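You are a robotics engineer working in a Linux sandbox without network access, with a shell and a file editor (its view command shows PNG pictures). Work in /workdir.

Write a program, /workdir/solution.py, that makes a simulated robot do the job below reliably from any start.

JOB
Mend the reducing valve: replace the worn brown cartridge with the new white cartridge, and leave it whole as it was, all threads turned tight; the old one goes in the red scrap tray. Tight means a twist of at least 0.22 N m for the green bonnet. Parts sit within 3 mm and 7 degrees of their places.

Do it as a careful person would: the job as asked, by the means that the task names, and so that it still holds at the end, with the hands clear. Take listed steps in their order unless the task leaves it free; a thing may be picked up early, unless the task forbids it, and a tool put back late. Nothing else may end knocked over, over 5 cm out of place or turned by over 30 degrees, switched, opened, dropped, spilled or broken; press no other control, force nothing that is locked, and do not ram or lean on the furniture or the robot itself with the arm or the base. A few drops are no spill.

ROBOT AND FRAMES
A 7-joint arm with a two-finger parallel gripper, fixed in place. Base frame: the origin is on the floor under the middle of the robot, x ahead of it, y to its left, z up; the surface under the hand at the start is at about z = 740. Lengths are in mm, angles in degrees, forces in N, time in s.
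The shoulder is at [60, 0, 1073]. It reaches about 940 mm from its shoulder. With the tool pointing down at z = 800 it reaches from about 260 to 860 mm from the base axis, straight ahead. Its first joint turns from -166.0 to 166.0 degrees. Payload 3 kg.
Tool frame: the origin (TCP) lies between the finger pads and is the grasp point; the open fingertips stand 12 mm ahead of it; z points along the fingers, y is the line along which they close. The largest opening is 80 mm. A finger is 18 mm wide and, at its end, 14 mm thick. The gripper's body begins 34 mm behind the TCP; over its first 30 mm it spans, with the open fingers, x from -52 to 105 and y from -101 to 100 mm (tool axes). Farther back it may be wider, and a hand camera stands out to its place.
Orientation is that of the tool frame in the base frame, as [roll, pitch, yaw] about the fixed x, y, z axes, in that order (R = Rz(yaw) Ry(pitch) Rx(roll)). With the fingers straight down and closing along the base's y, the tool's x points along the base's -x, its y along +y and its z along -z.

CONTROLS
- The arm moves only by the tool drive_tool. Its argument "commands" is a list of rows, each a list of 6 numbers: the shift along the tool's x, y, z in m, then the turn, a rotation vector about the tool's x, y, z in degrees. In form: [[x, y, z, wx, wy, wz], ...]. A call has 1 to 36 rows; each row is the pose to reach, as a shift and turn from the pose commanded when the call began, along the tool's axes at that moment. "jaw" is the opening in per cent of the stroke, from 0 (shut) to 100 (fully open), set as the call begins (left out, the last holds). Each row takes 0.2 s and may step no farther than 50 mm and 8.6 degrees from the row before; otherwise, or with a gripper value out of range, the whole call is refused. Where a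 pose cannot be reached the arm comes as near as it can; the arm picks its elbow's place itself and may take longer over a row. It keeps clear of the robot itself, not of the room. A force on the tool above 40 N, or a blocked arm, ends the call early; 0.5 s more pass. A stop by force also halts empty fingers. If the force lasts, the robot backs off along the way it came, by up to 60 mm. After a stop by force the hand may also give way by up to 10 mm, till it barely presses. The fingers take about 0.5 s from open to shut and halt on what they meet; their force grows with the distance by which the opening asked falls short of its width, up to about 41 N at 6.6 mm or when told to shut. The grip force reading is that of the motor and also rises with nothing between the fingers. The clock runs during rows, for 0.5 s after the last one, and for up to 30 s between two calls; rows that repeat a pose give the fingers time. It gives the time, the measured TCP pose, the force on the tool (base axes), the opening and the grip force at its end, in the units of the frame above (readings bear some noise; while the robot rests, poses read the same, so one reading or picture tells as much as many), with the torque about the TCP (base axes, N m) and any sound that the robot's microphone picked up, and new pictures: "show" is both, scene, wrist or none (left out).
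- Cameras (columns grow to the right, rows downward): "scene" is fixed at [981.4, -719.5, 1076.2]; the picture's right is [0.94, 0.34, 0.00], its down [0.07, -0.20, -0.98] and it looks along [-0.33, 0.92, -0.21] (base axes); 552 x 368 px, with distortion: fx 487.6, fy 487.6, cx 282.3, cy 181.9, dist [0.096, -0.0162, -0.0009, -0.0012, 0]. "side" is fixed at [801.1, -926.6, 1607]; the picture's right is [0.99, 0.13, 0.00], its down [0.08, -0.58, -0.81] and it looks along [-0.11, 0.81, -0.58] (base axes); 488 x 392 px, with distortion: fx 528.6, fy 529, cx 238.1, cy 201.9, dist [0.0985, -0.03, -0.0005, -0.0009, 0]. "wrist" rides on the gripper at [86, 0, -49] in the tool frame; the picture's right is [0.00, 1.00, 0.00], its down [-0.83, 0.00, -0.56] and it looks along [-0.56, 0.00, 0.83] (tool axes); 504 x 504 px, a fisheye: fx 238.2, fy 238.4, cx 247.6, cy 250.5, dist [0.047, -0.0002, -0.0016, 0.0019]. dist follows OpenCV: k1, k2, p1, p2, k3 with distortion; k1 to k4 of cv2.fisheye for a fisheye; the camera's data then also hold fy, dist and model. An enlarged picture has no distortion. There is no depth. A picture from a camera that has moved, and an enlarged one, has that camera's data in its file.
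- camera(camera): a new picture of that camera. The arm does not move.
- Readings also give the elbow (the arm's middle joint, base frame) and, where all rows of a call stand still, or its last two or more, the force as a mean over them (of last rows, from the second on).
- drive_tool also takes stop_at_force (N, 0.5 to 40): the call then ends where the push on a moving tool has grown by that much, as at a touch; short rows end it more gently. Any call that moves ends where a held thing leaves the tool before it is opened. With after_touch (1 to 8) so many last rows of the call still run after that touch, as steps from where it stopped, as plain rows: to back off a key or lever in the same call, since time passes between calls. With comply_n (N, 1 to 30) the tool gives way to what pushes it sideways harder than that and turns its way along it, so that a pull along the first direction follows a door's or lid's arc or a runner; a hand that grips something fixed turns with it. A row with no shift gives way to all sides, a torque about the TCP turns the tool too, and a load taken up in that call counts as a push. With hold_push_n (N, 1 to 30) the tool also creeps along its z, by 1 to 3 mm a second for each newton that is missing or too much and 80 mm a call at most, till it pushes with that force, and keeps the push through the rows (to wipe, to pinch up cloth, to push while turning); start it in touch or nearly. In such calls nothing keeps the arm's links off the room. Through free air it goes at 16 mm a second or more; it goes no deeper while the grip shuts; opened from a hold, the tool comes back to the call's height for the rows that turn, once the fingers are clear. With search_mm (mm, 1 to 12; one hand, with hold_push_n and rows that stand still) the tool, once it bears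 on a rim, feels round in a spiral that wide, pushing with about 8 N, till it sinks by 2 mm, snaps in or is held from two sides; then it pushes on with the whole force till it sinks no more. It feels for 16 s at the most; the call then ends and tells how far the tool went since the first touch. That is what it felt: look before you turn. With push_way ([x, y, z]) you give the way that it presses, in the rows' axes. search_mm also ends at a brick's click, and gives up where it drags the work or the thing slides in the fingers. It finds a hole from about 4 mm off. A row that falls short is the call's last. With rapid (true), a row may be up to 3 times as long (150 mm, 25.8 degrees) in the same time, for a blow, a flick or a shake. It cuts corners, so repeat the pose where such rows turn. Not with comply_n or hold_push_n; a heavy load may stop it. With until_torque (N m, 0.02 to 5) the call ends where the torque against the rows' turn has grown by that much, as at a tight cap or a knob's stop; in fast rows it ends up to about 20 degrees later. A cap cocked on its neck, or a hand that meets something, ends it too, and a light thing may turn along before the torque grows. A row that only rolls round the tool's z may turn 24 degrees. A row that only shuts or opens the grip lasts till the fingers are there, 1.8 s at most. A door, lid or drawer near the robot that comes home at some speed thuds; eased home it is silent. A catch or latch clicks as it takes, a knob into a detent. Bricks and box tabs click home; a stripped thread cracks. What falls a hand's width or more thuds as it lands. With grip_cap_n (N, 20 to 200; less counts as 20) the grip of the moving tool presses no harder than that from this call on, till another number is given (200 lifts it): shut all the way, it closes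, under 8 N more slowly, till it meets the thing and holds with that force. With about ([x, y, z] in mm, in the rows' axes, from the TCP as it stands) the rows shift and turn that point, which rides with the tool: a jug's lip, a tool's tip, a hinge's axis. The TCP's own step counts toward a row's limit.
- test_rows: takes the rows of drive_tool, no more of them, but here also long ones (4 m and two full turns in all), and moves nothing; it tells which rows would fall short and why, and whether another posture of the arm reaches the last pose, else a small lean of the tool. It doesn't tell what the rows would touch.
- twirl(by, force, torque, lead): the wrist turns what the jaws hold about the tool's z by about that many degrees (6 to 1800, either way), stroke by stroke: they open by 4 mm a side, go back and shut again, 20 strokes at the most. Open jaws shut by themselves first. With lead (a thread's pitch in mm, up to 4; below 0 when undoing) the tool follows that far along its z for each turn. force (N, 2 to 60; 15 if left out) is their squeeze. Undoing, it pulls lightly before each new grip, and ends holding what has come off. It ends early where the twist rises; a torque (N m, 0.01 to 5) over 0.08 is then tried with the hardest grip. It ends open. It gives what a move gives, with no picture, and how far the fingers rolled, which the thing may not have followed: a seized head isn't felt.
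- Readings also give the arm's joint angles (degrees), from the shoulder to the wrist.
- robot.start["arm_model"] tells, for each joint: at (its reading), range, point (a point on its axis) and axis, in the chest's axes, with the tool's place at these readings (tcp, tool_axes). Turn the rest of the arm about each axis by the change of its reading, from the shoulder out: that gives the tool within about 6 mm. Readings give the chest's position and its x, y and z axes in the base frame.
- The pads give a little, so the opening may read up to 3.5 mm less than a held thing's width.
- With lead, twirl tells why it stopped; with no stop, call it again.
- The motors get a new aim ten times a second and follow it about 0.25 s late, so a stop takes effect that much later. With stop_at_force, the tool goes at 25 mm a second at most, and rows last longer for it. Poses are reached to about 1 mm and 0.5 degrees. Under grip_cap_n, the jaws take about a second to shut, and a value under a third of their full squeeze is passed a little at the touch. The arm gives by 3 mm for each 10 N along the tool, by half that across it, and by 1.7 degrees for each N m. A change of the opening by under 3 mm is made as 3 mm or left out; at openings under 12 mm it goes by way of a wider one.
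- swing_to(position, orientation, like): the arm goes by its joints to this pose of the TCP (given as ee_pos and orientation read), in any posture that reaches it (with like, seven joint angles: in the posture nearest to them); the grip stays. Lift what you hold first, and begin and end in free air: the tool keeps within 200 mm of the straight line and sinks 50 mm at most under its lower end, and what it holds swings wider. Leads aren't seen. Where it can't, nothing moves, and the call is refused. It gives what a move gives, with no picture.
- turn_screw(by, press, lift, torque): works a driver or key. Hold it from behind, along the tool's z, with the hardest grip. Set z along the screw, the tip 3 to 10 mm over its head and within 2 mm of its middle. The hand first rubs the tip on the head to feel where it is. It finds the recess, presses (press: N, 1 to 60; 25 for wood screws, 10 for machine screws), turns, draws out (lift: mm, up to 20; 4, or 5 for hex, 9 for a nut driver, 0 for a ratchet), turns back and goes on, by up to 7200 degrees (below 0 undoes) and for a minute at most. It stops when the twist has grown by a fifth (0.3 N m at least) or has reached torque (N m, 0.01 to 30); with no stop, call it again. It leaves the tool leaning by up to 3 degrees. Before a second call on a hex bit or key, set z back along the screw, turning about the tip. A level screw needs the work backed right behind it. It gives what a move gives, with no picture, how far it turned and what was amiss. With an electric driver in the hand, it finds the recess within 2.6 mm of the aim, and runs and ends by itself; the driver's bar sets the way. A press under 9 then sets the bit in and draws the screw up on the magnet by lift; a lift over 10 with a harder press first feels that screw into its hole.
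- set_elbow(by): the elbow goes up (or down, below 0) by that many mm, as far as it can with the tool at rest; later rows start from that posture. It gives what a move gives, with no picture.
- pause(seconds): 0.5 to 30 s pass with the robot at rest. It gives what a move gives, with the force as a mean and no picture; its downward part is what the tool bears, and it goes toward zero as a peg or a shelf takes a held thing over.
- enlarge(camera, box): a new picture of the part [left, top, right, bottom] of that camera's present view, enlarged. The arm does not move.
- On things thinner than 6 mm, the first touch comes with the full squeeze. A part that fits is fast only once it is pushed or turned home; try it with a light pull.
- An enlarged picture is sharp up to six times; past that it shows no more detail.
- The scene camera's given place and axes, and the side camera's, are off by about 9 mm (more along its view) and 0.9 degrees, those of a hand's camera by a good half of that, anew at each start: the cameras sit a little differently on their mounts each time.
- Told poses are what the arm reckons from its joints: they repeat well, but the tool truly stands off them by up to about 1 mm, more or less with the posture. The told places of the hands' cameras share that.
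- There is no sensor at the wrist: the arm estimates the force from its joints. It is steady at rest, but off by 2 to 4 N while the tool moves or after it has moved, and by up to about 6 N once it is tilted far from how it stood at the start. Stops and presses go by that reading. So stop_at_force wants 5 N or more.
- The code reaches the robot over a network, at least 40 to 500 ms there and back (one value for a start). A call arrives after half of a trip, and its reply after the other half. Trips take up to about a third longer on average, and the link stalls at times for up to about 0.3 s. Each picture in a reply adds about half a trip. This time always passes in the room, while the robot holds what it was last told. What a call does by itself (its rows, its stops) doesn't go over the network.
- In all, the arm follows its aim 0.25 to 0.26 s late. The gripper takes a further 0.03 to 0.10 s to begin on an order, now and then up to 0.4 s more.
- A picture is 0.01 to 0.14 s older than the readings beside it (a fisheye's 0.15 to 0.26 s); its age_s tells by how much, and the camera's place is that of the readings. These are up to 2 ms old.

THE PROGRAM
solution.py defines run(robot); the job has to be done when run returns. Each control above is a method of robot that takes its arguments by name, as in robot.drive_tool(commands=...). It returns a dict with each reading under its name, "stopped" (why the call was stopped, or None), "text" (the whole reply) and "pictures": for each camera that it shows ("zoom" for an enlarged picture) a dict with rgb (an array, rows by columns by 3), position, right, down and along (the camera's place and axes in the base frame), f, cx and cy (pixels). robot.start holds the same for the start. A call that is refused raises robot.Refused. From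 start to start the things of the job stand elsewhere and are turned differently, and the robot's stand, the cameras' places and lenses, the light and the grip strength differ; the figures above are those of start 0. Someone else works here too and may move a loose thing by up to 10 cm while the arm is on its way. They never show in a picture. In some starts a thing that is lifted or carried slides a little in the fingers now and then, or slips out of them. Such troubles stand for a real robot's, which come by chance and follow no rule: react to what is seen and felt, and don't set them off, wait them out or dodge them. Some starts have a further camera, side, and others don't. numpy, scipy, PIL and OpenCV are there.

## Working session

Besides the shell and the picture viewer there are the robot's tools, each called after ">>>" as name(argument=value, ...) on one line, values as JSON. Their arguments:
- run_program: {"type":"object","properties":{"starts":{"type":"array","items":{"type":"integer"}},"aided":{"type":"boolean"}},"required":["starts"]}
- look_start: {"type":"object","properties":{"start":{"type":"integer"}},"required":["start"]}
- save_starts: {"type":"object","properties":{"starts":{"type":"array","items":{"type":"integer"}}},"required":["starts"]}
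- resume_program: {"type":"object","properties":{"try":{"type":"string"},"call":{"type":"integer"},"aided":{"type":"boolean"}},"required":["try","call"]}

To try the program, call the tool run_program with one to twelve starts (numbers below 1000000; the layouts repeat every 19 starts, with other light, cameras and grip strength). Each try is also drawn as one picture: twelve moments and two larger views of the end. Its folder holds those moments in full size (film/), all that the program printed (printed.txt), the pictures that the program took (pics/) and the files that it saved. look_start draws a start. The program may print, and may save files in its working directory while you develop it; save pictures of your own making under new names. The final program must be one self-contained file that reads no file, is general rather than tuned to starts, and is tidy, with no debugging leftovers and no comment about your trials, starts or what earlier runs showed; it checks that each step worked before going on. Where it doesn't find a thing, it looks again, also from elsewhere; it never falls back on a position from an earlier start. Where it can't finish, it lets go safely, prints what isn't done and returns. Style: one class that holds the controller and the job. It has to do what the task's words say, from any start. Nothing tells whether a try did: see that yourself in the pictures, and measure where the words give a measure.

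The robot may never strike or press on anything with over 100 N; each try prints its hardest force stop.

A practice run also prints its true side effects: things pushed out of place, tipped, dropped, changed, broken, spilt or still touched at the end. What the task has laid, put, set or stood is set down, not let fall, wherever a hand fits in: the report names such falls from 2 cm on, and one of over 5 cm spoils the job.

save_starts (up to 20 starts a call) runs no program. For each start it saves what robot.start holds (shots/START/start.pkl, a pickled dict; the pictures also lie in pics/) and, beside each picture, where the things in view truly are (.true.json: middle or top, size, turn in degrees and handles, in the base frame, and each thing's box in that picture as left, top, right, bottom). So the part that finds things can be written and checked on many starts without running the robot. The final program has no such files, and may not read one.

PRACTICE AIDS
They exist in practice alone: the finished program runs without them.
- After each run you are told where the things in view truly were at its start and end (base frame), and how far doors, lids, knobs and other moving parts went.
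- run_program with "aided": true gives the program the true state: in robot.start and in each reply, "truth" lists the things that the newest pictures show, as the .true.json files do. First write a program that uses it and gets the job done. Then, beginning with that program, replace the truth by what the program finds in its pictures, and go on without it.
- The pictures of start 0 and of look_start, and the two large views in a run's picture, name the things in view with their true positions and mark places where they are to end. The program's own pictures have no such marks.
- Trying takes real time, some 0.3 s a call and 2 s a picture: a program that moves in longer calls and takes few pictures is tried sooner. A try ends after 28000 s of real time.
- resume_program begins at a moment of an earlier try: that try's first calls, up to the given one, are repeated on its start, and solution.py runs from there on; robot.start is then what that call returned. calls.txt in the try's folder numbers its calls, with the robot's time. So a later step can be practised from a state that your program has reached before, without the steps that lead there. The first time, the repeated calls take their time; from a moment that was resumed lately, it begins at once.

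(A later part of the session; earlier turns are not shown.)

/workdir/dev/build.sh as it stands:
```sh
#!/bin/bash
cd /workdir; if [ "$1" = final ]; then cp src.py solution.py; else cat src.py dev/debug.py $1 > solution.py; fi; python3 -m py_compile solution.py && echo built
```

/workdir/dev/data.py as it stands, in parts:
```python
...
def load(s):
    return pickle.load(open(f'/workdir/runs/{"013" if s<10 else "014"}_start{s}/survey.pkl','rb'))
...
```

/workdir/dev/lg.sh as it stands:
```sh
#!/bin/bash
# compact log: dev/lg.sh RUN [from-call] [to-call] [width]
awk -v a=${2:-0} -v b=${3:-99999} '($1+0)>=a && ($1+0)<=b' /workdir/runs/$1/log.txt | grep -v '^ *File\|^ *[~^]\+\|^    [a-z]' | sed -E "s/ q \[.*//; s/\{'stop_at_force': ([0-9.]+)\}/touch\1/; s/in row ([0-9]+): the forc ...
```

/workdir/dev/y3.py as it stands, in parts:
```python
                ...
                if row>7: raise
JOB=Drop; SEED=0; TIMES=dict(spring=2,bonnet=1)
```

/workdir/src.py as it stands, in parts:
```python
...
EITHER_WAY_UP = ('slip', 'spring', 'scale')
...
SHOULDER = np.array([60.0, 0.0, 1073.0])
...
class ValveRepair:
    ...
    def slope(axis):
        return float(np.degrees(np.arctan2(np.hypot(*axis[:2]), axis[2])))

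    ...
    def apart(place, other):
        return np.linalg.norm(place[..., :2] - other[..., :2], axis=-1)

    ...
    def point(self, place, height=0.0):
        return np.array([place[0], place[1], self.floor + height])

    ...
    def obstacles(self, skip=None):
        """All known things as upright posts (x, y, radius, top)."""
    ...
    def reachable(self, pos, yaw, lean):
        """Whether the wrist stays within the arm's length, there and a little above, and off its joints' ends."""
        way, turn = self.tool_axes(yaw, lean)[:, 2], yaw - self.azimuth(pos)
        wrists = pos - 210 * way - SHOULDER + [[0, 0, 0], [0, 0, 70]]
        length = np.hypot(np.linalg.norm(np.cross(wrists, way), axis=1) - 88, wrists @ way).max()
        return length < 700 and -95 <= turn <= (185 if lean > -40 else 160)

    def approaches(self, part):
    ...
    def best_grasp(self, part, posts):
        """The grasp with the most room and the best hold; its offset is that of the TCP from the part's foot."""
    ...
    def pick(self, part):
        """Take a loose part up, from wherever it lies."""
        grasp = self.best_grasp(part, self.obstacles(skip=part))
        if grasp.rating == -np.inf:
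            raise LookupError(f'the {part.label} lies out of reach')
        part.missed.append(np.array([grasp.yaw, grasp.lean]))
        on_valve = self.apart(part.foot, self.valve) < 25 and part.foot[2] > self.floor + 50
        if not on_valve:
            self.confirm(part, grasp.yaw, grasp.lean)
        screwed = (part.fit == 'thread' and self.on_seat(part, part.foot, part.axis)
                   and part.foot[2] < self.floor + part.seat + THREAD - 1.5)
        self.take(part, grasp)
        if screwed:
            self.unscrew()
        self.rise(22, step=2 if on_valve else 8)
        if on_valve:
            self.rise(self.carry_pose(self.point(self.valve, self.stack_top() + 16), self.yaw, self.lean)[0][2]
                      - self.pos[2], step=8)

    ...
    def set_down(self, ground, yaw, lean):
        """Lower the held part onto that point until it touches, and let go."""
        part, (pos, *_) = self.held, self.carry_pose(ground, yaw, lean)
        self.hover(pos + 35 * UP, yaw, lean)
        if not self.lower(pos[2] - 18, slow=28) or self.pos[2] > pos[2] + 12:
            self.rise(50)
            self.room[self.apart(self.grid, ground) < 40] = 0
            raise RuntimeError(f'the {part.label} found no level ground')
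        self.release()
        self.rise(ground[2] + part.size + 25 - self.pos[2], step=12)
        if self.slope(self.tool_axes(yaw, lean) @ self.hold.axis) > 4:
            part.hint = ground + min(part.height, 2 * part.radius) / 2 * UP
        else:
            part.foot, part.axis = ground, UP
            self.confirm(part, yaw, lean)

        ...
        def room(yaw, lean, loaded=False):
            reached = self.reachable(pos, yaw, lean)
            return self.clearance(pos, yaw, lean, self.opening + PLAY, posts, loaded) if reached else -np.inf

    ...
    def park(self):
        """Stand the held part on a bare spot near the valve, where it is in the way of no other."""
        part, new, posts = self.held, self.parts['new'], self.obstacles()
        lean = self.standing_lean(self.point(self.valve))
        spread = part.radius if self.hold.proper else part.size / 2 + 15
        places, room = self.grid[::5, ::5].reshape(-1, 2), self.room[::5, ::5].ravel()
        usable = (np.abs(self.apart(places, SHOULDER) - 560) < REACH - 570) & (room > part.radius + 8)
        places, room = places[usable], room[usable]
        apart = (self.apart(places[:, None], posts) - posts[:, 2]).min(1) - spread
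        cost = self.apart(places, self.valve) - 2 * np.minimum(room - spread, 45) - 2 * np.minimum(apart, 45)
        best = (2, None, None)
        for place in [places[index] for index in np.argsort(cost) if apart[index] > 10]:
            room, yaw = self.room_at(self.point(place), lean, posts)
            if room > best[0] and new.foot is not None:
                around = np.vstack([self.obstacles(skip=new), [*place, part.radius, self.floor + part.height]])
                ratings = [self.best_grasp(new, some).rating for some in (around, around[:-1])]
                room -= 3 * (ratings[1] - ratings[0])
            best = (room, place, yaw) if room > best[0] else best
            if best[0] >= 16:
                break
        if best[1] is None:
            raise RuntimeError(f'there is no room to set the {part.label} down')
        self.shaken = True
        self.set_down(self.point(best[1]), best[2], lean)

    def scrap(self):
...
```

```bash
cd /workdir; grep -n "" runs/031_start60/log.txt | sed -n 1,400p | awk '$2+0>=159 || 1' | grep -E "take spring|holds|SET_DOWN|grip spring|DROP|!!" | sed -E "s/ +/ /g" | cut -c1-220 | sed -n 1,80p | tail -62
```

```text
99:171 410 take spring [680.9 265.5 764.3] rating -2.4 room 7.4 yaw 62 lean 0 w 23.4 open 36 sq 1 pr 0
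100:175 420 grip spring True 22.4 37.2 F [0.0, 0.0, 0.5] off [ 0.2 0.2 -0.4] q [16.2, 47.8, 7.5, 95.1, -8.9, 37.5, -33.6]
101:175 420 holds [-25.7 0. 6.9] [ 1. 0. -0.] lean -87 False
103:176 422 SET_DOWN [525. 100. 748.9] 27.1 2.8
110:188 459 take spring [535.6 104.3 762.1] rating 0.9 room 12.0 yaw 29 lean 15 w 23.4 open 43 sq 1 pr 1
111:194 475 grip spring True 22.4 36.6 F [-0.4, 0.7, 3.3] off [ 0.1 -0.1 1. ] q [-0.3, 28.6, 12.7, 144.6, 10.4, -7.0, -29.5]
112:194 475 holds [29.1 0. -3.4] [-1. 0. 0.2] lean 104 False
114:195 477 SET_DOWN [812.5 -87.5 748.9] -96.6 13.5
121:207 516 take spring [814.1 -78.1 760.4] rating 3.1 room 12.0 yaw -95 lean 0 w 23.4 open 43 sq 1 pr 0
122:211 526 grip spring True 22.0 36.7 F [0.4, -0.3, 2.8] off [0.5 0.2 0.9] q [7.8, 65.5, -21.3, 64.8, 24.2, 53.8, 78.8]
123:211 526 holds [-26.2 -0. 2.7] [ 1. 0. -0.1] lean -86 False
125:212 528 SET_DOWN [525. 100. 748.9] 27.1 4.0
132:224 564 take spring [538.1 107.3 761.3] rating 1.0 room 12.0 yaw 29 lean 15 w 23.4 open 43 sq 1 pr 1
133:229 579 grip spring True 22.4 36.6 F [-2.3, 1.8, 5.8] off [0. 0.9 2. ] q [0.6, 29.0, 13.7, 143.6, 18.3, -6.6, -36.1]
134:229 579 holds [29.8 -0. -2.6] [-1. 0. 0.2] lean 103 False
136:230 582 SET_DOWN [812.5 -87.5 748.9] -96.6 13.0
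143:242 619 take spring [814. -77.2 760.3] rating 2.3 room 11.5 yaw -95 lean 0 w 23.4 open 43 sq 1 pr 0
144:246 629 grip spring True 22.0 36.9 F [-1.0, -0.1, 2.0] off [0.6 0.2 0.9] q [9.7, 66.2, -24.3, 64.7, 27.5, 54.5, 77.4]
145:246 629 holds [-26.2 -0. 2.2] [ 1. -0. -0.] lean -89 False
147:247 631 SET_DOWN [525. 100. 748.9] 27.1 1.5
154:259 666 take spring [537.1 105.6 762.2] rating 0.8 room 12.0 yaw 29 lean 15 w 23.4 open 43 sq 1 pr 1
155:264 682 grip spring True 22.4 37.4 F [-0.5, 0.6, 2.7] off [ 0.8 -0.3 1. ] q [1.2, 29.0, 14.8, 142.9, 28.9, -6.5, -45.0]
156:264 682 holds [29.6 0. -3.5] [-1. -0. 0.3] lean 105 False
158:265 684 SET_DOWN [812.5 -87.5 748.9] -96.6 14.5
165:277 723 take spring [815.2 -73.9 763. ] rating 1.5 room 12.0 yaw -98 lean -20 w 23.4 open 43 sq 1 pr 1
166:281 733 grip spring True 22.4 37.4 F [-0.4, 0.9, 2.6] off [ 0.3 -0.1 0.5] q [3.1, 66.7, -20.9, 61.9, 45.6, 61.3, 66.3]
167:281 733 holds [-28.6 -0. -6. ] [0.9 0. 0.3] lean -109 False
169:282 736 SET_DOWN [375. 237.5 748.9] 52.0 -18.5
176:294 776 take spring [369.6 228.7 764.3] rating 7.1 room 12.0 yaw 52 lean 28 w 23.4 open 43 sq 1 pr 1
178:295 778 !! in pick RuntimeError the arm was stopped on its way
181:297 780 take spring [368.4 227.5 761.4] rating 4.7 room 12.0 yaw 52 lean 0 w 23.4 open 43 sq 1 pr 1
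182:302 788 grip spring True 22.0 36.9 F [0.5, 0.7, -0.1] off [ 0.2 -0.3 -0.2] q [39.8, 19.2, -1.9, 156.1, 6.4, 4.6, -20.7]
183:302 788 holds [-29.1 0. 1.1] [ 1. -0. -0.] lean -90 False
185:303 790 SET_DOWN [412.5 250. 748.9] 20.3 0.5
192:315 821 take spring [424.4 254. 762.9] rating 1.7 room 12.0 yaw 201 lean -20 w 23.4 open 43 sq 1 pr 1
193:319 831 grip spring True 22.4 37.3 F [-1.7, 0.6, 3.0] off [-0.6 -0.2 0.7] q [63.5, 31.1, -30.7, 152.5, -26.1, -21.4, -135.8]
194:319 831 holds [-28.1 0. -5.6] [1. 0. 0.3] lean -108 False
196:320 833 SET_DOWN [375. 237.5 748.9] 52.0 -18.0
203:332 872 take spring [370.4 230. 764.7] rating 6.5 room 12.0 yaw 53 lean 28 w 23.4 open 43 sq 1 pr 1
204:336 882 grip spring True 22.4 36.9 F [-1.7, 0.6, 0.4] off [ 0. -0.3 -0.4] q [46.9, 20.5, -6.9, 146.3, 150.2, 16.2, -161.4]
205:336 882 holds [-22.6 0. 19.6] [ 0.8 0. -0.5] lean -58 False
207:337 884 SET_DOWN [400. 250. 748.9] 186.3 -57.6
209:338 890 !! in set_down RuntimeError the arm was stopped on its way
210:338 890 !! in park RuntimeError the arm was stopped on its way
212:338 890 SET_DOWN [400. 250. 748.9] 186.3 -57.6
214:339 892 !! in set_down RuntimeError the arm was stopped on its way
215:339 892 !! in park RuntimeError the arm was stopped on its way
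217:339 892 SET_DOWN [400. 250. 748.9] 186.3 -57.6
219:340 894 !! in set_down RuntimeError the arm was stopped on its way
220:340 894 !! in park RuntimeError the arm was stopped on its way
222:340 894 SET_DOWN [400. 250. 748.9] 186.3 -57.6
224:341 896 !! in set_down RuntimeError the arm was stopped on its way
225:341 896 !! in park RuntimeError the arm was stopped on its way
227:341 896 SET_DOWN [400. 250. 748.9] 186.3 -57.6
229:342 898 !! in set_down RuntimeError the arm was stopped on its way
230:342 898 !! in park RuntimeError the arm was stopped on its way
232:342 898 SET_DOWN [400. 250. 748.9] 186.3 -57.6
234:343 900 !! in set_down RuntimeError the arm was stopped on its way
235:343 900 !! in park RuntimeError the arm was stopped on its way
237:343 900 SET_DOWN [400. 250. 748.9] 186.3 -57.6
239:344 902 !! in set_down RuntimeError the arm was stopped on its way
240:344 902 !! in park RuntimeError the arm was stopped on its way
```

```bash
cd /workdir; python3 - <<'E'
import pickle,glob,numpy as np
f=sorted(glob.glob('shots/*/start.pkl'))[0]
s=pickle.load(open(f,'rb'))
print(f, s.keys())
m=s['arm_model']
import pprint; pprint.pprint(m)
print(s['joint angles'], s.get('chest position'), s.get('chest axes'), s['ee_pos'])
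E
grep -h "out of reach" runs/03[01]*/log.txt | sed -E 's/.*out of reach/out of reach/' | cut -c1-400 | sort | uniq -c | sort -rn | head -20
```

```text
shots/0/start.pkl dict_keys(['stopped', 'text', 'time', 'ee_pos', 'orientation', 'force', 'moment', 'finger_gap', 'finger_force', 'joint angles', 'elbow', 'chest position', 'chest axes', 'pictures', 'arm_model'])
{'at': [33.02, -18.72, 1.78, 140.51, 0.69, 58.19, 34.32],
 'axis': [[0.0, 0.0, 1.0],
          [-0.545, 0.8385, 0.0],
          [-0.2691, -0.1749, 0.9471],
          [-0.5694, 0.822, -0.01],
          [0.7017, 0.4797, -0.5269],
          [-0.5643, 0.8256, 0.0002],
          [0.0002, 0.0004, -1.0]],
 'point': [[60.0, 0.0, 0.0],
           [60.0, 0.0, 0.0],
           [-25.0, -55.3, 299.3],
           [39.0, -10.6, 325.7],
           [343.8, 199.0, 193.6],
           [343.8, 199.0, 193.6],
           [416.5, 248.7, 86.6]],
 'range': [[-164.0, 164.0],
           [-99.0, 99.0],
           [-164.0, 164.0],
           [6.0, 174.0],
           [-164.0, 164.0],
           [-33.0, 179.0],
           [-209.0, 119.0]],
 'slides': [False, False, False, False, False, False, False],
 'tcp': [416.5, 248.7, -13.4],
 'tool_axes': [[-1.0, -0.0006, -0.0002],
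               [-0.0006, 1.0, 0.0004],
               [0.0002, 0.0004, -1.0]]}
[33.0, -18.7, 1.8, 140.5, 0.7, 58.2, 34.3] [-0.1, -0.2, 1072.9] [[1.0, 0.0004, 0.0], [-0.0004, 1.0, 0.0], [0.0, 0.0, 1.0]] [416.2, 249.0, 1059.6]
      3 out of reach, approached as far as the arm can: row 3 (row 3: joint 6 at its end (1 is at the shoulder); short by 1.0 mm and 6.0 degrees)']
      3 out of reach, approached as far as the arm can: row 17 (row 17: joint 6 at its end (1 is at the shoulder); short by 3.0 mm and 1.0 degrees)']
      2 out of reach, approached as far as the arm can: row 3 (row 3: joint 6 at its end (1 is at the shoulder); short by 2.0 mm and 6.0 degrees)']
      1 out of reach, approached as far as the arm can: row 3 (row 3: joint 6 at its end (1 is at the shoulder); short by 3.0 mm and 0.0 degrees)']
      1 out of reach, approached as far as the arm can: row 3 (row 3: joint 6 at its end (1 is at the shoulder); short by 2.0 mm and 5.0 degrees)']
      1 out of reach, approached as far as the arm can: row 24 (row 24: joint 6 at its end (1 is at the shoulder); short by 0.0 mm and 5.0 degrees)']
      1 out of reach, approached as far as the arm can: row 21 (row 21: the arm is stretched; short by 1.0 mm and 6.0 degrees)']
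      1 out of reach, approached as far as the arm can: row 19 (row 19: the arm would meet the robot's body; short by 24.0 mm and 3.0 degrees)"]
      1 out of reach, approached as far as the arm can: row 16 (row 16: joint 6 at its end (1 is at the shoulder); short by 3.0 mm and 1.0 degrees)']
      1 out of reach, approached as far as the arm can: row 15 (row 15: joint 6 at its end (1 is at the shoulder); short by 3.0 mm and 1.0 degrees)']
```

```bash
cd /workdir; python3 - <<'E'
import numpy as np
for z in (760,830):
  print('z',z)
  for d in range(300,800,40):
    lim=None
    for out in range(-20,80):
        a=np.radians(out); way=np.array([np.sin(a),-np.cos(a)]); perp=np.array([np.cos(a),np.sin(a)])
        W=np.array([d,z-1073])-210*way-88*perp; L=np.linalg.norm(W)
        beta=np.degrees(np.arctan2(W@perp,W@way)); c=(392.8**2+L*L-326.6**2)/(2*392.8*L)
        g=np.degrees(np.arccos(np.clip(c,-1,1)))
        q6=beta-g-12.1
        e=np.degrees(np.arccos(np.clip((392.8**2+326.6**2-L*L)/(2*392.8*326.6),-1,1))); q4=180-e+26.7
        if q6<-31 or q4>172: lim=(out,round(q6),round(q4)); break
    print(d,lim)
E
ls runs/031_start61; cat runs/031_start61/printed.txt | tail
```

```text
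z 760
300 (6, -15, 172)
340 (18, -32, 170)
380 (21, -32, 164)
420 (24, -32, 159)
460 (27, -32, 153)
500 (30, -32, 147)
540 (33, -32, 140)
580 (36, -31, 134)
620 (40, -32, 126)
660 (43, -31, 119)
700 (47, -32, 110)
740 (51, -31, 100)
780 (56, -32, 89)
z 830
300 (-2, 16, 172)
340 (10, -2, 172)
380 (28, -32, 172)
420 (30, -31, 165)
460 (33, -32, 159)
500 (35, -31, 153)
540 (38, -32, 146)
580 (41, -32, 140)
620 (44, -32, 132)
660 (47, -32, 124)
700 (50, -32, 116)
740 (54, -32, 107)
780 (58, -32, 96)
calls.txt
e024_new.pkl
e100_bonnet.pkl
e146_spring.pkl
e159_spring.pkl
e172_spring.pkl
e187_spring.pkl
e207_spring.pkl
e225_spring.pkl
e239_spring.pkl
e257_spring.pkl
e275_spring.pkl
e292_spring.pkl
e305_spring.pkl
e322_spring.pkl
e340_spring.pkl
e353_spring.pkl
e370_spring.pkl
e387_spring.pkl
e404_spring.pkl
e417_spring.pkl
e435_spring.pkl
f024_pose_new.jpg
f026_body.jpg
f038_knob.jpg
f040_body.jpg
f052_scale.jpg
f054_body.jpg
f100_pose_bonnet.jpg
f102_bonnet.jpg
f114_bonnet.jpg
f116_body.jpg
f128_cup.jpg
f130_body.jpg
f146_pose_spring.jpg
f159_pose_spring.jpg
f161_spring.jpg
f172_pose_spring.jpg
f174_spring.jpg
f176_spring.jpg
f187_pose_spring.jpg
f189_spring.jpg
f207_pose_spring.jpg
f209_spring.jpg
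f225_pose_spring.jpg
f227_spring.jpg
f239_pose_spring.jpg
f241_spring.jpg
f257_pose_spring.jpg
f259_spring.jpg
f275_pose_spring.jpg
f277_spring.jpg
f292_pose_spring.jpg
f294_spring.jpg
f305_pose_spring.jpg
f307_spring.jpg
f322_pose_spring.jpg
f324_spring.jpg
f340_pose_spring.jpg
f342_spring.jpg
f353_pose_spring.jpg
f355_spring.jpg
f370_pose_spring.jpg
f372_spring.jpg
f387_pose_spring.jpg
f389_spring.jpg
f404_pose_spring.jpg
f406_spring.jpg
f417_pose_spring.jpg
f419_spring.jpg
f435_pose_spring.jpg
f437_spring.jpg
f439_spring.jpg
film
film.png
log.txt
pics
printed.txt
s153_spring.pkl
solution.py
Not done, as the fingers missed the spring. Not yet in place: worn cartridge, new cartridge, spring, spring cup, bonnet, scale ring, setting knob.
```

```bash
cd /workdir; cp src.py dev/src_v2e.py; python3 - <<'E'
s=open('src.py').read()
def rep(a,b):
    global s
    assert s.count(a)==1,(s.count(a),a)
    s=s.replace(a,b)
rep("""        return length < 700 and -95 <= turn <= (185 if lean > -40 else 160)
""","""        bent_back = lean * np.cos(np.radians(turn)) > (self.apart(pos, SHOULDER) - 160) / 12
        return length < 700 and -95 <= turn <= (185 if lean > -40 else 160) and not bent_back
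""")
rep("""        grasp = self.best_grasp(part, self.obstacles(skip=part))
        if grasp.rating == -np.inf:
""","""        posts = self.obstacles(skip=part)
        grasp = self.best_grasp(part, posts)
        if part.name in EITHER_WAY_UP and self.slope(part.axis) > 60:
            flipped = Record(**{**vars(part), 'foot': part.foot + part.height * part.axis, 'axis': -part.axis})
            other = self.best_grasp(flipped, posts)
            if other.rating > grasp.rating:
                grasp, part.foot, part.axis = other, flipped.foot, flipped.axis
        if grasp.rating == -np.inf:
""")
rep("""            self.room[self.apart(self.grid, ground) < 40] = 0
""","")
rep("""        self.shaken = True
        self.set_down(self.point(best[1]), best[2], lean)
""","""        room, self.room = self.room, self.room * (self.apart(self.grid, best[1]) > 40)  # shunned if it fails
        self.set_down(self.point(best[1]), best[2], lean)
        self.room, self.shaken = room, True
""")
open('src.py','w').write(s)
E
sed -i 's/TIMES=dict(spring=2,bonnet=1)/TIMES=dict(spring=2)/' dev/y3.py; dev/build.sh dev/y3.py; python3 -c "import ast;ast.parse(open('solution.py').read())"
```

```text
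built
```

>>> run_program(starts=[60,61,62,63,65,66,67,68], aided=true)

```text
start 60: the program ran to its end; ended at 2341 s after 881 calls; force stops 0; side effects: none; picture: runs/032_start60/film.png
truly, at the start (base frame, mm): reducing valve body middle [585.0, 192.0, 788.0], turned -32.0 degrees; white cartridge middle [730.0, -27.0, 775.0], turned -2.0 degrees; yellow scale ring middle [585.0, 192.0, 898.0], turned -32.0 degrees; green bonnet middle [585.0, 192.0, 864.0], turned -32.0 degrees; red setting knob middle [585.0, 192.0, 913.0], turned -32.0 degrees; red scrap tray top [440.0, 388.0, 753.0], turned -47.0 degrees; red scrap tray middle [440.0, 388.0, 764.0], turned -47.0 degrees
truly, at the end (base frame, mm): reducing valve body middle [585.0, 192.0, 788.0], turned -32.0 degrees; white cartridge middle [585.0, 193.0, 829.0], turned 15.0 degrees; yellow scale ring middle [584.0, 192.0, 898.0], turned -48.0 degrees; green bonnet middle [585.0, 192.0, 864.0], turned -96.0 degrees; red setting knob middle [585.0, 192.0, 913.0], turned -32.0 degrees; worn brown cartridge middle [440.0, 391.0, 779.0], turned -9.0 degrees; red scrap tray top [440.0, 388.0, 753.0], turned -47.0 degrees; grey kitting board middle [694.0, 255.0, 744.0], turned -47.0 degrees; red scrap tray middle [440.0, 388.0, 764.0], turned -47.0 degrees; leaflet middle [673.0, 510.0, 882.0], turned -47.0 degrees
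Done: the new cartridge is in, the valve is whole and tight, and the worn one is in the tray.

start 61: the program ran to its end; ended at 1026 s after 423 calls; force stops 0; side effects: none; picture: runs/032_start61/film.png
truly, at the start (base frame, mm): reducing valve body middle [526.0, 252.0, 788.0], turned -57.0 degrees; white cartridge middle [733.0, 40.0, 775.0], turned 176.0 degrees; yellow scale ring middle [526.0, 252.0, 898.0], turned -57.0 degrees; green bonnet middle [526.0, 252.0, 864.0], turned -57.0 degrees; red setting knob middle [526.0, 252.0, 913.0], turned -57.0 degrees; red scrap tray top [390.0, 468.0, 753.0], turned -46.0 degrees; red scrap tray middle [390.0, 468.0, 764.0], turned -46.0 degrees
truly, at the end (base frame, mm): reducing valve body middle [526.0, 252.0, 788.0], turned -57.0 degrees; white cartridge middle [526.0, 252.0, 829.0], turned -155.0 degrees; yellow scale ring middle [525.0, 251.0, 898.0], turned -58.0 degrees; green bonnet middle [526.0, 252.0, 864.0], turned -123.0 degrees; red setting knob middle [526.0, 252.0, 913.0], turned -57.0 degrees; worn brown cartridge middle [388.0, 475.0, 779.0], turned -30.0 degrees; red scrap tray top [390.0, 468.0, 753.0], turned -46.0 degrees; grey kitting board middle [646.0, 340.0, 744.0], turned -46.0 degrees; red scrap tray middle [390.0, 468.0, 764.0], turned -46.0 degrees; leaflet middle [621.0, 594.0, 882.0], turned -46.0 degrees
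Done: the new cartridge is in, the valve is whole and tight, and the worn one is in the tray.

start 62: the program ran to its end; ended at 936 s after 436 calls; force stops 0; side effects: none; picture: runs/032_start62/film.png
truly, at the start (base frame, mm): reducing valve body middle [734.0, 241.0, 788.0], turned -52.0 degrees; white cartridge middle [915.0, 82.0, 775.0], turned -20.0 degrees; yellow scale ring middle [734.0, 241.0, 898.0], turned -52.0 degrees; green bonnet middle [734.0, 241.0, 864.0], turned -52.0 degrees; red setting knob middle [734.0, 241.0, 913.0], turned -52.0 degrees; red scrap tray top [585.0, 425.0, 753.0], turned -46.0 degrees; red scrap tray middle [585.0, 425.0, 764.0], turned -46.0 degrees
truly, at the end (base frame, mm): reducing valve body middle [734.0, 242.0, 788.0], turned -52.0 degrees; white cartridge middle [735.0, 241.0, 829.0], turned 23.0 degrees; yellow scale ring middle [735.0, 241.0, 898.0], turned -130.0 degrees; green bonnet middle [734.0, 242.0, 864.0], turned -107.0 degrees; red setting knob middle [734.0, 242.0, 913.0], turned -66.0 degrees; worn brown cartridge middle [585.0, 427.0, 779.0], turned -33.0 degrees; red scrap tray top [585.0, 425.0, 753.0], turned -46.0 degrees; grey kitting board middle [840.0, 295.0, 744.0], turned -46.0 degrees; red scrap tray middle [585.0, 425.0, 764.0], turned -46.0 degrees; leaflet middle [817.0, 549.0, 882.0], turned -46.0 degrees
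Done: the new cartridge is in, the valve is whole and tight, and the worn one is in the tray.

start 63: the program ran to its end; ended at 497 s after 189 calls; force stops 1, the hardest at 40 N; side effects: none; picture: runs/032_start63/film.png
truly, at the start (base frame, mm): reducing valve body middle [644.0, 431.0, 788.0], turned -31.0 degrees; white cartridge middle [742.0, 253.0, 775.0], turned 8.0 degrees; yellow scale ring middle [644.0, 431.0, 898.0], turned -31.0 degrees; green bonnet middle [644.0, 431.0, 864.0], turned -31.0 degrees; red setting knob middle [644.0, 431.0, 913.0], turned -31.0 degrees; red scrap tray top [447.0, 537.0, 753.0], turned -42.0 degrees
truly, at the end (base frame, mm): reducing valve body middle [644.0, 431.0, 788.0], turned -31.0 degrees; white cartridge middle [742.0, 253.0, 775.0], turned 8.0 degrees; blue slip ring middle [644.0, 431.0, 835.0], turned -31.0 degrees; steel spring middle [519.0, 410.0, 760.0], turned 86.0 degrees; brass spring cup middle [662.0, 212.0, 759.0], turned -48.0 degrees; yellow scale ring middle [625.0, 288.0, 753.0], turned -11.0 degrees; green bonnet middle [474.0, 376.0, 798.0], turned -100.0 degrees; red setting knob middle [550.0, 324.0, 759.0], turned -88.0 degrees; worn brown cartridge middle [644.0, 431.0, 829.0], turned -31.0 degrees; red scrap tray top [447.0, 537.0, 753.0], turned -42.0 degrees; red scrap tray middle [447.0, 537.0, 764.0], turned -42.0 degrees; grey kitting board middle [710.0, 424.0, 744.0], turned -42.0 degrees; leaflet middle [670.0, 677.0, 882.0], turned -42.0 degrees
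Not done, as the spring found no level ground. Not yet in place: worn cartridge, new cartridge, spring, spring cup, bonnet, scale ring, setting knob.

start 65: the program ran to its end; ended at 868 s after 432 calls; force stops 1, the hardest at 40 N; side effects: none; picture: runs/032_start65/film.png
truly, at the start (base frame, mm): reducing valve body middle [644.0, 222.0, 788.0], turned -52.0 degrees; white cartridge middle [741.0, 330.0, 775.0], turned -82.0 degrees; yellow scale ring middle [644.0, 222.0, 898.0], turned -52.0 degrees; green bonnet middle [644.0, 222.0, 864.0], turned -52.0 degrees; red setting knob middle [644.0, 222.0, 913.0], turned -52.0 degrees; red scrap tray top [514.0, 448.0, 753.0], turned -47.0 degrees
truly, at the end (base frame, mm): reducing valve body middle [644.0, 221.0, 788.0], turned -52.0 degrees; white cartridge middle [645.0, 222.0, 829.0], turned -100.0 degrees; yellow scale ring middle [644.0, 222.0, 898.0], turned -112.0 degrees; green bonnet middle [644.0, 221.0, 864.0], turned -128.0 degrees; red setting knob middle [644.0, 221.0, 913.0], turned -52.0 degrees; worn brown cartridge middle [511.0, 450.0, 779.0], turned -28.0 degrees; red scrap tray top [514.0, 449.0, 753.0], turned -47.0 degrees; grey kitting board middle [767.0, 315.0, 744.0], turned -47.0 degrees; red scrap tray middle [514.0, 449.0, 764.0], turned -47.0 degrees; leaflet middle [747.0, 570.0, 882.0], turned -47.0 degrees
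Done: the new cartridge is in, the valve is whole and tight, and the worn one is in the tray.

start 66: the program ran to its end; ended at 1102 s after 488 calls; force stops 0; side effects: none; picture: runs/032_start66/film.png
truly, at the start (base frame, mm): reducing valve body middle [565.0, 172.0, 788.0], turned -43.0 degrees; white cartridge middle [779.0, 56.0, 775.0], turned -141.0 degrees; yellow scale ring middle [565.0, 172.0, 898.0], turned -43.0 degrees; green bonnet middle [565.0, 172.0, 864.0], turned -43.0 degrees; red setting knob middle [565.0, 172.0, 913.0], turned -43.0 degrees; red scrap tray top [435.0, 411.0, 753.0], turned -48.0 degrees; red scrap tray middle [435.0, 411.0, 764.0], turned -48.0 degrees; grey kitting board middle [687.0, 275.0, 744.0], turned -48.0 degrees; leaflet middle [670.0, 530.0, 882.0], turned -48.0 degrees
truly, at the end (base frame, mm): reducing valve body middle [565.0, 172.0, 788.0], turned -43.0 degrees; white cartridge middle [566.0, 172.0, 829.0], turned -83.0 degrees; yellow scale ring middle [565.0, 172.0, 898.0], turned -42.0 degrees; green bonnet middle [565.0, 172.0, 864.0], turned -111.0 degrees; red setting knob middle [565.0, 172.0, 913.0], turned -40.0 degrees; worn brown cartridge middle [435.0, 415.0, 779.0], turned -13.0 degrees; red scrap tray top [435.0, 411.0, 753.0], turned -48.0 degrees; grey kitting board middle [687.0, 275.0, 744.0], turned -48.0 degrees; red scrap tray middle [435.0, 411.0, 764.0], turned -48.0 degrees; leaflet middle [670.0, 530.0, 882.0], turned -48.0 degrees
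Done: the new cartridge is in, the valve is whole and tight, and the worn one is in the tray.

start 67: the program ran to its end; ended at 786 s after 390 calls; force stops 0; side effects: none; picture: runs/032_start67/film.png
truly, at the start (base frame, mm): reducing valve body middle [669.0, 294.0, 788.0], turned -36.0 degrees; white cartridge middle [785.0, 55.0, 775.0], turned 0.0 degrees; yellow scale ring middle [669.0, 294.0, 898.0], turned -36.0 degrees; green bonnet middle [669.0, 294.0, 864.0], turned -36.0 degrees; red setting knob middle [669.0, 294.0, 913.0], turned -36.0 degrees; red scrap tray top [443.0, 499.0, 753.0], turned -45.0 degrees
truly, at the end (base frame, mm): reducing valve body middle [669.0, 294.0, 788.0], turned -36.0 degrees; white cartridge middle [670.0, 294.0, 829.0], turned 26.0 degrees; yellow scale ring middle [669.0, 294.0, 898.0], turned -51.0 degrees; green bonnet middle [669.0, 294.0, 864.0], turned -122.0 degrees; red setting knob middle [669.0, 294.0, 913.0], turned -20.0 degrees; worn brown cartridge middle [445.0, 500.0, 779.0], turned -10.0 degrees; red scrap tray top [443.0, 500.0, 753.0], turned -45.0 degrees; grey kitting board middle [702.0, 377.0, 744.0], turned -45.0 degrees; leaflet middle [672.0, 630.0, 882.0], turned -45.0 degrees; red scrap tray middle [443.0, 500.0, 764.0], turned -45.0 degrees
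Done: the new cartridge is in, the valve is whole and tight, and the worn one is in the tray.

start 68: the program ran to its end; ended at 1872 s after 723 calls; force stops 0; side effects: none; picture: runs/032_start68/film.png
truly, at the start (base frame, mm): reducing valve body middle [712.0, 182.0, 788.0], turned -54.0 degrees; white cartridge middle [788.0, 286.0, 775.0], turned -149.0 degrees; yellow scale ring middle [712.0, 182.0, 898.0], turned -54.0 degrees; green bonnet middle [712.0, 182.0, 864.0], turned -54.0 degrees; red setting knob middle [712.0, 182.0, 913.0], turned -54.0 degrees; red scrap tray top [561.0, 439.0, 753.0], turned -47.0 degrees; red scrap tray middle [561.0, 439.0, 764.0], turned -47.0 degrees
truly, at the end (base frame, mm): reducing valve body middle [712.0, 182.0, 788.0], turned -54.0 degrees; white cartridge middle [713.0, 182.0, 829.0], turned -155.0 degrees; yellow scale ring middle [713.0, 182.0, 898.0], turned -54.0 degrees; green bonnet middle [712.0, 182.0, 864.0], turned -121.0 degrees; red setting knob middle [712.0, 182.0, 913.0], turned -54.0 degrees; worn brown cartridge middle [560.0, 441.0, 779.0], turned -27.0 degrees; red scrap tray top [561.0, 439.0, 753.0], turned -47.0 degrees; grey kitting board middle [815.0, 307.0, 744.0], turned -47.0 degrees; red scrap tray middle [561.0, 439.0, 764.0], turned -47.0 degrees; leaflet middle [794.0, 561.0, 882.0], turned -47.0 degrees
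Done: the new cartridge is in, the valve is whole and tight, and the worn one is in the tray.
```

```bash
cd /workdir; python3 dev/dd.py 032_; echo == 63; dev/lg.sh 032_start63 135 400 230 | cut -c1-260 | head -80
```

```text
start60 155 spring foot 0 d 112 lean -60 | 53°.13(T90) 88°.54 G-29.4/15 !fingers missed the spring 87°.55 G-35.9/15 !fingers missed the spring 89°.55 G-38.7/0 88°.54 G4.0/0 90°.56 G7.3/28
start60 341 spring foot 0 d 152 lean -50 | 89°.53 G-23.1/-20 !fingers missed the spring 88°.42 0°.00(T90) 86°.44 2°.12(T90) 49°.10(T90) 74°.17(T90) 80°.15(T90) 89°.44 10°.19(T90) 37°.10(T90) 0°.00(T90) !fingers missed the spring
start61 121 spring foot 0 d 151 lean 42 | 89°.56 G5.8/15 0°.64
start61 233 spring foot 0 d 153 lean 42 | 90°.58 G4.1/28 1°.74
start62 120 spring foot 0 d 124 lean -50 | 0°.75 G4.9/0
start62 243 spring foot 0 d 184 lean -60 | 39°.19(T90) 0°.00(T90) 89°.58 G-33.1/15 0°.72 1°.80
start63 127 spring foot 0 d 113 lean -60 | 86°.55 G-36.0/0 !fingers missed the spring 88°.53 G-43.0/0 !spring found no level ground
start65 120 spring foot 0 d 129 lean -60 | 0°.75(T180)
start65 176 new slipped | 0°.73 0°.69
start65 257 spring foot 0 d 87 lean -50 | 0°.79(T180)
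start66 155 spring foot 0 d 177 lean -50 | 90°.60 G3.2/0 88°.56 G7.6/28
start66 225 worn slipped | 0°.63
start66 281 spring foot 0 d 175 lean 42 | 90°.58 G7.1/28 1°.65(T180) 1°.74(T180)
start66 359 bonnet slipped | 0°.61 0°.61 0°.54
start67 121 spring foot 0 d 150 lean -60 | 
start67 122 spring foot 0 d 174 lean -50 | 89°.55 G6.9/28
start67 143 spring slipped | 2°.73(T180) 0°.75(T180)
start68 119 spring foot 0 d 99 lean 42 | 72°.19(T90) 6°.16(T90) 39°.38(T90) 4°.12(T90) 33°.26(T90) 0°.00(T90) 67°.09(T90) 32°.51(T90) G-3.9/0 !fingers missed the spring 29°.42(T90) 4°.16(T90) 41°.38(T90) 8°.12(T90) !fingers missed the spring
start68 440 spring foot 0 d 160 lean -50 | 48°.13(T90) 0°.00(T90) 15°.12(T90) 8°.19(T90) 18°.20(T90) 32°.10(T90) 0°.00(T90) 76°.11(T90) 22°.29(T90) 67°.09(T90) 72°.06(T90) 0°.00(T90) 57°.34(T90) 7°.18(T90)
== 63
137 306 pose spring at [548.8 382.5 766.9] -> [500.8 404.2 759. ] slope 86 head -2 score 0.55 true [518. 403. 744.] tilt 90 ERR [0.3 0.5 2.9] cpu 9.1
137 306 PICK spring
139 333 locate spring 1 [539.2 402. 761.7] shift [ 3.4 -0.7 -0. ] score 0.53 true [518. 403. 744.] tilt 90 ERR [ 3.7 -0.3 2.9]
139 333 take spring [527.2 402.5 778.8] rating -36.0 room 3.4 yaw -2 lean 0 w 21.3 open 30 sq 1 pr 0
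144 343 grip spring False 0.0 22.4 F [-3.9, 1.7, 13.0] off [0.7 1.5 5.3]
146 347 !! in pick RuntimeError the fingers missed the spring
146 347 FIND spring
146 347 EXAMINE spring [521.7 402.7 760.3]
152 356 pose spring at [521.7 402.7 760.3] -> [500.9 406.5 758.6] slope 88 head 0 score 0.53 true [518. 407. 744.] tilt 90 ERR [ 0.4 -0.5 2.4] cpu 9.1
152 356 PICK spring
154 382 locate spring 1 [537.6 406.8 759.5] shift [ 1.6 0.3 -0. ] score 0.62 true [518. 407. 744.] tilt 90 ERR [ 2.1 -0.2 2.4]
154 382 take spring [525.7 407.2 777.9] rating -43.0 room 2.3 yaw -5 lean 0 w 20.9 open 30 sq 1 pr 0
158 392 drive {'jaw': 0.0} 1 [526.7, 408.7, 781.3] [179.7, -0.1, 175.5] F [1.7, 5.3, 8.5] M [0.01, 0.14, -0.08] gap 21.6 1.8 in row 1: the force on the tool passed its limit at 40 N (the readi 
158 392 grip spring True 21.6 1.8 F [1.7, 5.3, 8.5] off [0. 0. 0.]
158 392 holds [-11.1 -0. 21.8] [ 1. -0. 0.] lean -92 False
159 395 PARK
159 395 SET_DOWN [737.5 150. 749.4] 57.5 -1.5
162 406 !! in set_down RuntimeError the spring found no level ground
162 406 !! in park RuntimeError the spring found no level ground
162 406 PARK
162 406 SET_DOWN [550. 275. 749.4] 89.3 -1.5
165 418 !! in set_down RuntimeError the spring found no level ground
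165 418 !! in park RuntimeError the spring found no level ground
165 418 PARK
165 418 SET_DOWN [787.5 162.5 749.4] 57.6 -1.5
168 429 !! in set_down RuntimeError the spring found no level ground
168 429 !! in park RuntimeError the spring found no level ground
168 429 PARK
168 429 SET_DOWN [800. 212.5 749.4] 1.0 -1.5
171 440 !! in set_down RuntimeError the spring found no level ground
171 440 !! in park RuntimeError the spring found no level ground
171 440 PARK
171 440 SET_DOWN [575. 237.5 749.4] 69.8 -1.5
174 452 !! in set_down RuntimeError the spring found no level ground
174 452 !! in park RuntimeError the spring found no level ground
174 452 PARK
174 452 SET_DOWN [762.5 112.5 749.4] 54.1 -1.5
177 463 !! in set_down RuntimeError the spring found no level ground
177 463 !! in park RuntimeError the spring found no level ground
177 463 PARK
177 463 SET_DOWN [812.5 125. 749.4] 54.4 -1.5
180 473 !! in set_down RuntimeError the spring found no level ground
180 473 !! in park RuntimeError the spring found no level ground
181 477 LET_GO
183 487 drive touch7.0 9 [525.6, 407.0, 781.0] [179.7, 0.4, 175.8] F [1.7, 2.0, 2.3] M [0.04, 0.15, -0.07] gap 21.1 0.2 r4h 
189 497 worn true [644. 431. 803.] tilt 0
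189 497 new true [742. 253. 749.] tilt 0
189 497 slip true [644. 431. 830.] tilt 0
189 497 spring true [519. 410. 744.] tilt 90
189 497 cup true [662. 212. 749.] tilt 0
189 497 bonnet true [474. 376. 749.] tilt 0
189 497 scale true [625. 288. 749.] tilt 0
189 497 knob true [550. 324. 749.] tilt 0
189 497 body true [644. 431. 749.] tilt 0
189 497 tray true [447. 537. 749.] tilt 0
189 497 leaflet true [670. 677. 749.] tilt 0
189 497 END real 485 cpu 61
```

```bash
cd /workdir; for s in 60 68; do echo == $s; grep -E "take spring|holds|SET_DOWN|DROP|!! in (pick|park|seat|secure)" runs/032_start$s/log.txt | sed -E "s/ +/ /g" | awk '$1>135' | cut -c1-140 | head -70; done
```

```text
== 60
139 328 holds [ 0.1 0. 13.4] [ 0. 0. -1.] lean 0 True
141 333 SET_DOWN [575. 62.5 748.9] 96.9 0.0
149 349 take spring [584.6 192.1 863.9] rating 11.1 room 11.1 yaw 65 lean 0 w 23.4 open 43 sq 1 pr 1
153 355 holds [ 0.2 0. 29.2] [ 0. 0. -1.] lean 0 True
155 360 DROP spring [636.5 291.3] foot 0 d 112 lean -60
180 444 take spring [729.5 221. 762. ] rating -29.4 room 2.7 yaw 4 lean 15 w 40.5 open 48 sq 0 pr 0
186 460 !! in pick RuntimeError the fingers missed the spring
194 495 take spring [729.4 221.2 762.2] rating -35.9 room 2.5 yaw 4 lean 15 w 40.6 open 49 sq 0 pr 0
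201 512 !! in pick RuntimeError the fingers missed the spring
209 544 take spring [727.8 219.7 769.7] rating -38.7 room 4.8 yaw 197 lean 0 w 40.7 open 49 sq 0 pr 0
213 554 holds [-7.7 13.2 8.4] [ 0.6 -0.8 0. ] lean 0 False
214 556 SET_DOWN [650. 12.5 748.9] 61.2 0.0
226 589 take spring [646.5 21.2 760.8] rating 4.0 room 12.0 yaw -71 lean 0 w 23.4 open 43 sq 1 pr 1
231 597 holds [-29.3 -0. 1.8] [ 1. 0. -0.] lean -88 False
232 599 SET_DOWN [512.5 100. 748.9] 57.5 2.0
244 636 take spring [507.1 91.7 764.3] rating 7.3 room 12.0 yaw 57 lean 28 w 23.4 open 43 sq 1 pr 1
248 646 holds [-23.3 -0. 16.9] [ 0.9 0. -0.5] lean -62 False
249 648 SET_DOWN [787.5 -62.5 748.9] -94.9 -59.8
262 684 holds [-0.4 -0. 13.6] [ 0. 0. -1.] lean 0 True
264 689 SET_DOWN [650. 12.5 748.9] 76.2 0.0
276 712 holds [ 0.3 0. 47.7] [ 0. 0. -1.] lean 0 True
280 721 SET_DOWN [440. 390. 752.9] 90.7 0.0
296 750 holds [-0.3 -0. 47.6] [ 0. 0. -1.] lean 0 True
320 798 holds [ 0. 0. 13.1] [ 0. 0. -1.] lean 0 True
335 829 take spring [787.6 -63.1 777.9] rating 12.0 room 12.0 yaw 40 lean 0 w 23.4 open 43 sq 1 pr 1
340 836 holds [ 0.4 -0. 29.3] [ 0. 0. -1.] lean 0 True
341 838 DROP spring [728.5 140.9] foot 0 d 152 lean -50
353 884 take spring [738.7 174.1 778.1] rating -23.1 room 5.9 yaw 178 lean -20 w 33.1 open 43 sq 0 pr 0
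360 904 !! in pick RuntimeError the fingers missed the spring
442 1175 take spring [738.8 173.9 777.8] rating -29.4 room 5.7 yaw 178 lean -20 w 33.1 open 42 sq 0 pr 0
449 1195 !! in pick RuntimeError the fingers missed the spring
488 1321 take spring [738.3 173.7 777.3] rating -35.9 room 5.1 yaw 179 lean -20 w 33.1 open 41 sq 0 pr 0
494 1332 !! in pick RuntimeError the fingers missed the spring
576 1594 take spring [737.9 163.6 766.2] rating -42.3 room -6.3 yaw 91 lean 28 w 23.4 open 31 sq 1 pr 1
583 1613 !! in pick RuntimeError the fingers missed the spring
665 1869 take spring [738.1 174. 776.5] rating -42.9 room 4.3 yaw 180 lean -20 w 33.1 open 41 sq 0 pr 0
671 1879 !! in pick RuntimeError the fingers missed the spring
698 1964 take spring [735.4 174.7 767. ] rating -38.9 room 2.1 yaw 163 lean 0 w 37.7 open 47 sq 0 pr 0
703 1981 holds [ 9.3 16.2 7.4] [-0.3 -1. -0. ] lean 0 False
704 1983 SET_DOWN [675. 0. 748.9] 45.0 0.0
716 2017 take spring [686.6 -3.3 764.6] rating 6.4 room 12.0 yaw 136 lean 28 w 23.4 open 43 sq 1 pr 1
721 2028 holds [-24. 0. 17.6] [ 0.9 -0. -0.5] lean -62 False
722 2030 SET_DOWN [675. 0. 748.9] -60.0 -59.9
730 2051 take spring [675.3 -0.6 777.9] rating 12.0 room 12.0 yaw 45 lean 0 w 23.4 open 43 sq 1 pr 1
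735 2058 holds [-0.1 -0. 29.1] [ 0. 0. -1.] lean 0 True
756 2096 holds [-0.1 -0. 13.4] [ 0. 0. -1.] lean 0 True
777 2131 holds [ 0.4 -0. 67.9] [ 0. 0. -1.] lean 0 True
796 2169 holds [-0.3 -0. 68.3] [ 0. 0. -1.] lean 0 True
842 2266 holds [ 0.2 -0. 13.8] [ 0. 0. -1.] lean 0 True
863 2304 holds [ 0.3 -0. 13.2] [ 0. 0. -1.] lean 0 True
== 68
187 472 take spring [786.7 282.2 790.3] rating -3.9 room 2.3 yaw 87 lean 0 w 23.4 open 31 sq 1 pr 0
194 488 !! in pick RuntimeError the fingers missed the spring
258 685 take spring [787. 282.2 790.4] rating -10.0 room 2.2 yaw 84 lean 0 w 23.4 open 31 sq 1 pr 0
264 700 !! in pick RuntimeError the fingers missed the spring
340 937 take spring [539.4 154.5 762.3] rating -5.5 room 10.6 yaw 98 lean 28 w 23.4 open 43 sq 1 pr 0
345 949 holds [ 0.9 -0. 11.3] [ 0.9 -0. -0.4] lean -66 False
346 951 SET_DOWN [800. -37.5 748.9] -92.9 -53.8
362 988 holds [-0. -0. 13.2] [ 0. 0. -1.] lean 0 True
364 994 SET_DOWN [462.5 337.5 748.9] 190.0 0.0
376 1022 holds [ 0. 0. 48.4] [ 0. 0. -1.] lean 0 True
380 1032 SET_DOWN [560. 440. 752.9] 86.3 0.0
396 1063 holds [-0.2 -0. 48.6] [ 0. 0. -1.] lean 0 True
419 1114 holds [ 0.4 0. 12.5] [ 0. 0. -1.] lean 0 True
435 1149 take spring [799.1 -41.5 777.9] rating 12.0 room 12.0 yaw 42 lean 0 w 23.4 open 43 sq 1 pr 1
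439 1157 holds [ 0.5 0. 29.2] [ 0. 0. -1.] lean 0 True
440 1159 DROP spring [708.9 21.9] foot 0 d 160 lean -50
559 1522 take spring [638.6 44.1 754.7] rating 5.8 room 12.0 yaw -72 lean -50 w 23.4 open 43 sq 1 pr 1
563 1533 holds [15.4 -0. 25.1] [-0.6 0. -0.8] lean 39 False
564 1535 SET_DOWN [762.5 0. 748.9] 45.0 37.7
572 1555 take spring [760.4 -1.5 777.9] rating 12.0 room 12.0 yaw 45 lean 0 w 23.4 open 43 sq 1 pr 1
576 1563 holds [ 0.1 -0. 29. ] [ 0. 0. -1.] lean 0 True
597 1604 holds [ 0.5 -0. 13.2] [ 0. 0. -1.] lean 0 True
618 1643 holds [ 0.3 0. 68.2] [ 0. 0. -1.] lean 0 True
637 1685 holds [ 0.1 0. 67.7] [ 0. 0. -1.] lean 0 True
684 1790 holds [ 0.1 -0. 13.1] [ 0. 0. -1.] lean 0 True
705 1832 holds [ 0.5 0. 13.7] [ 0. 0. -1.] lean 0 True
```

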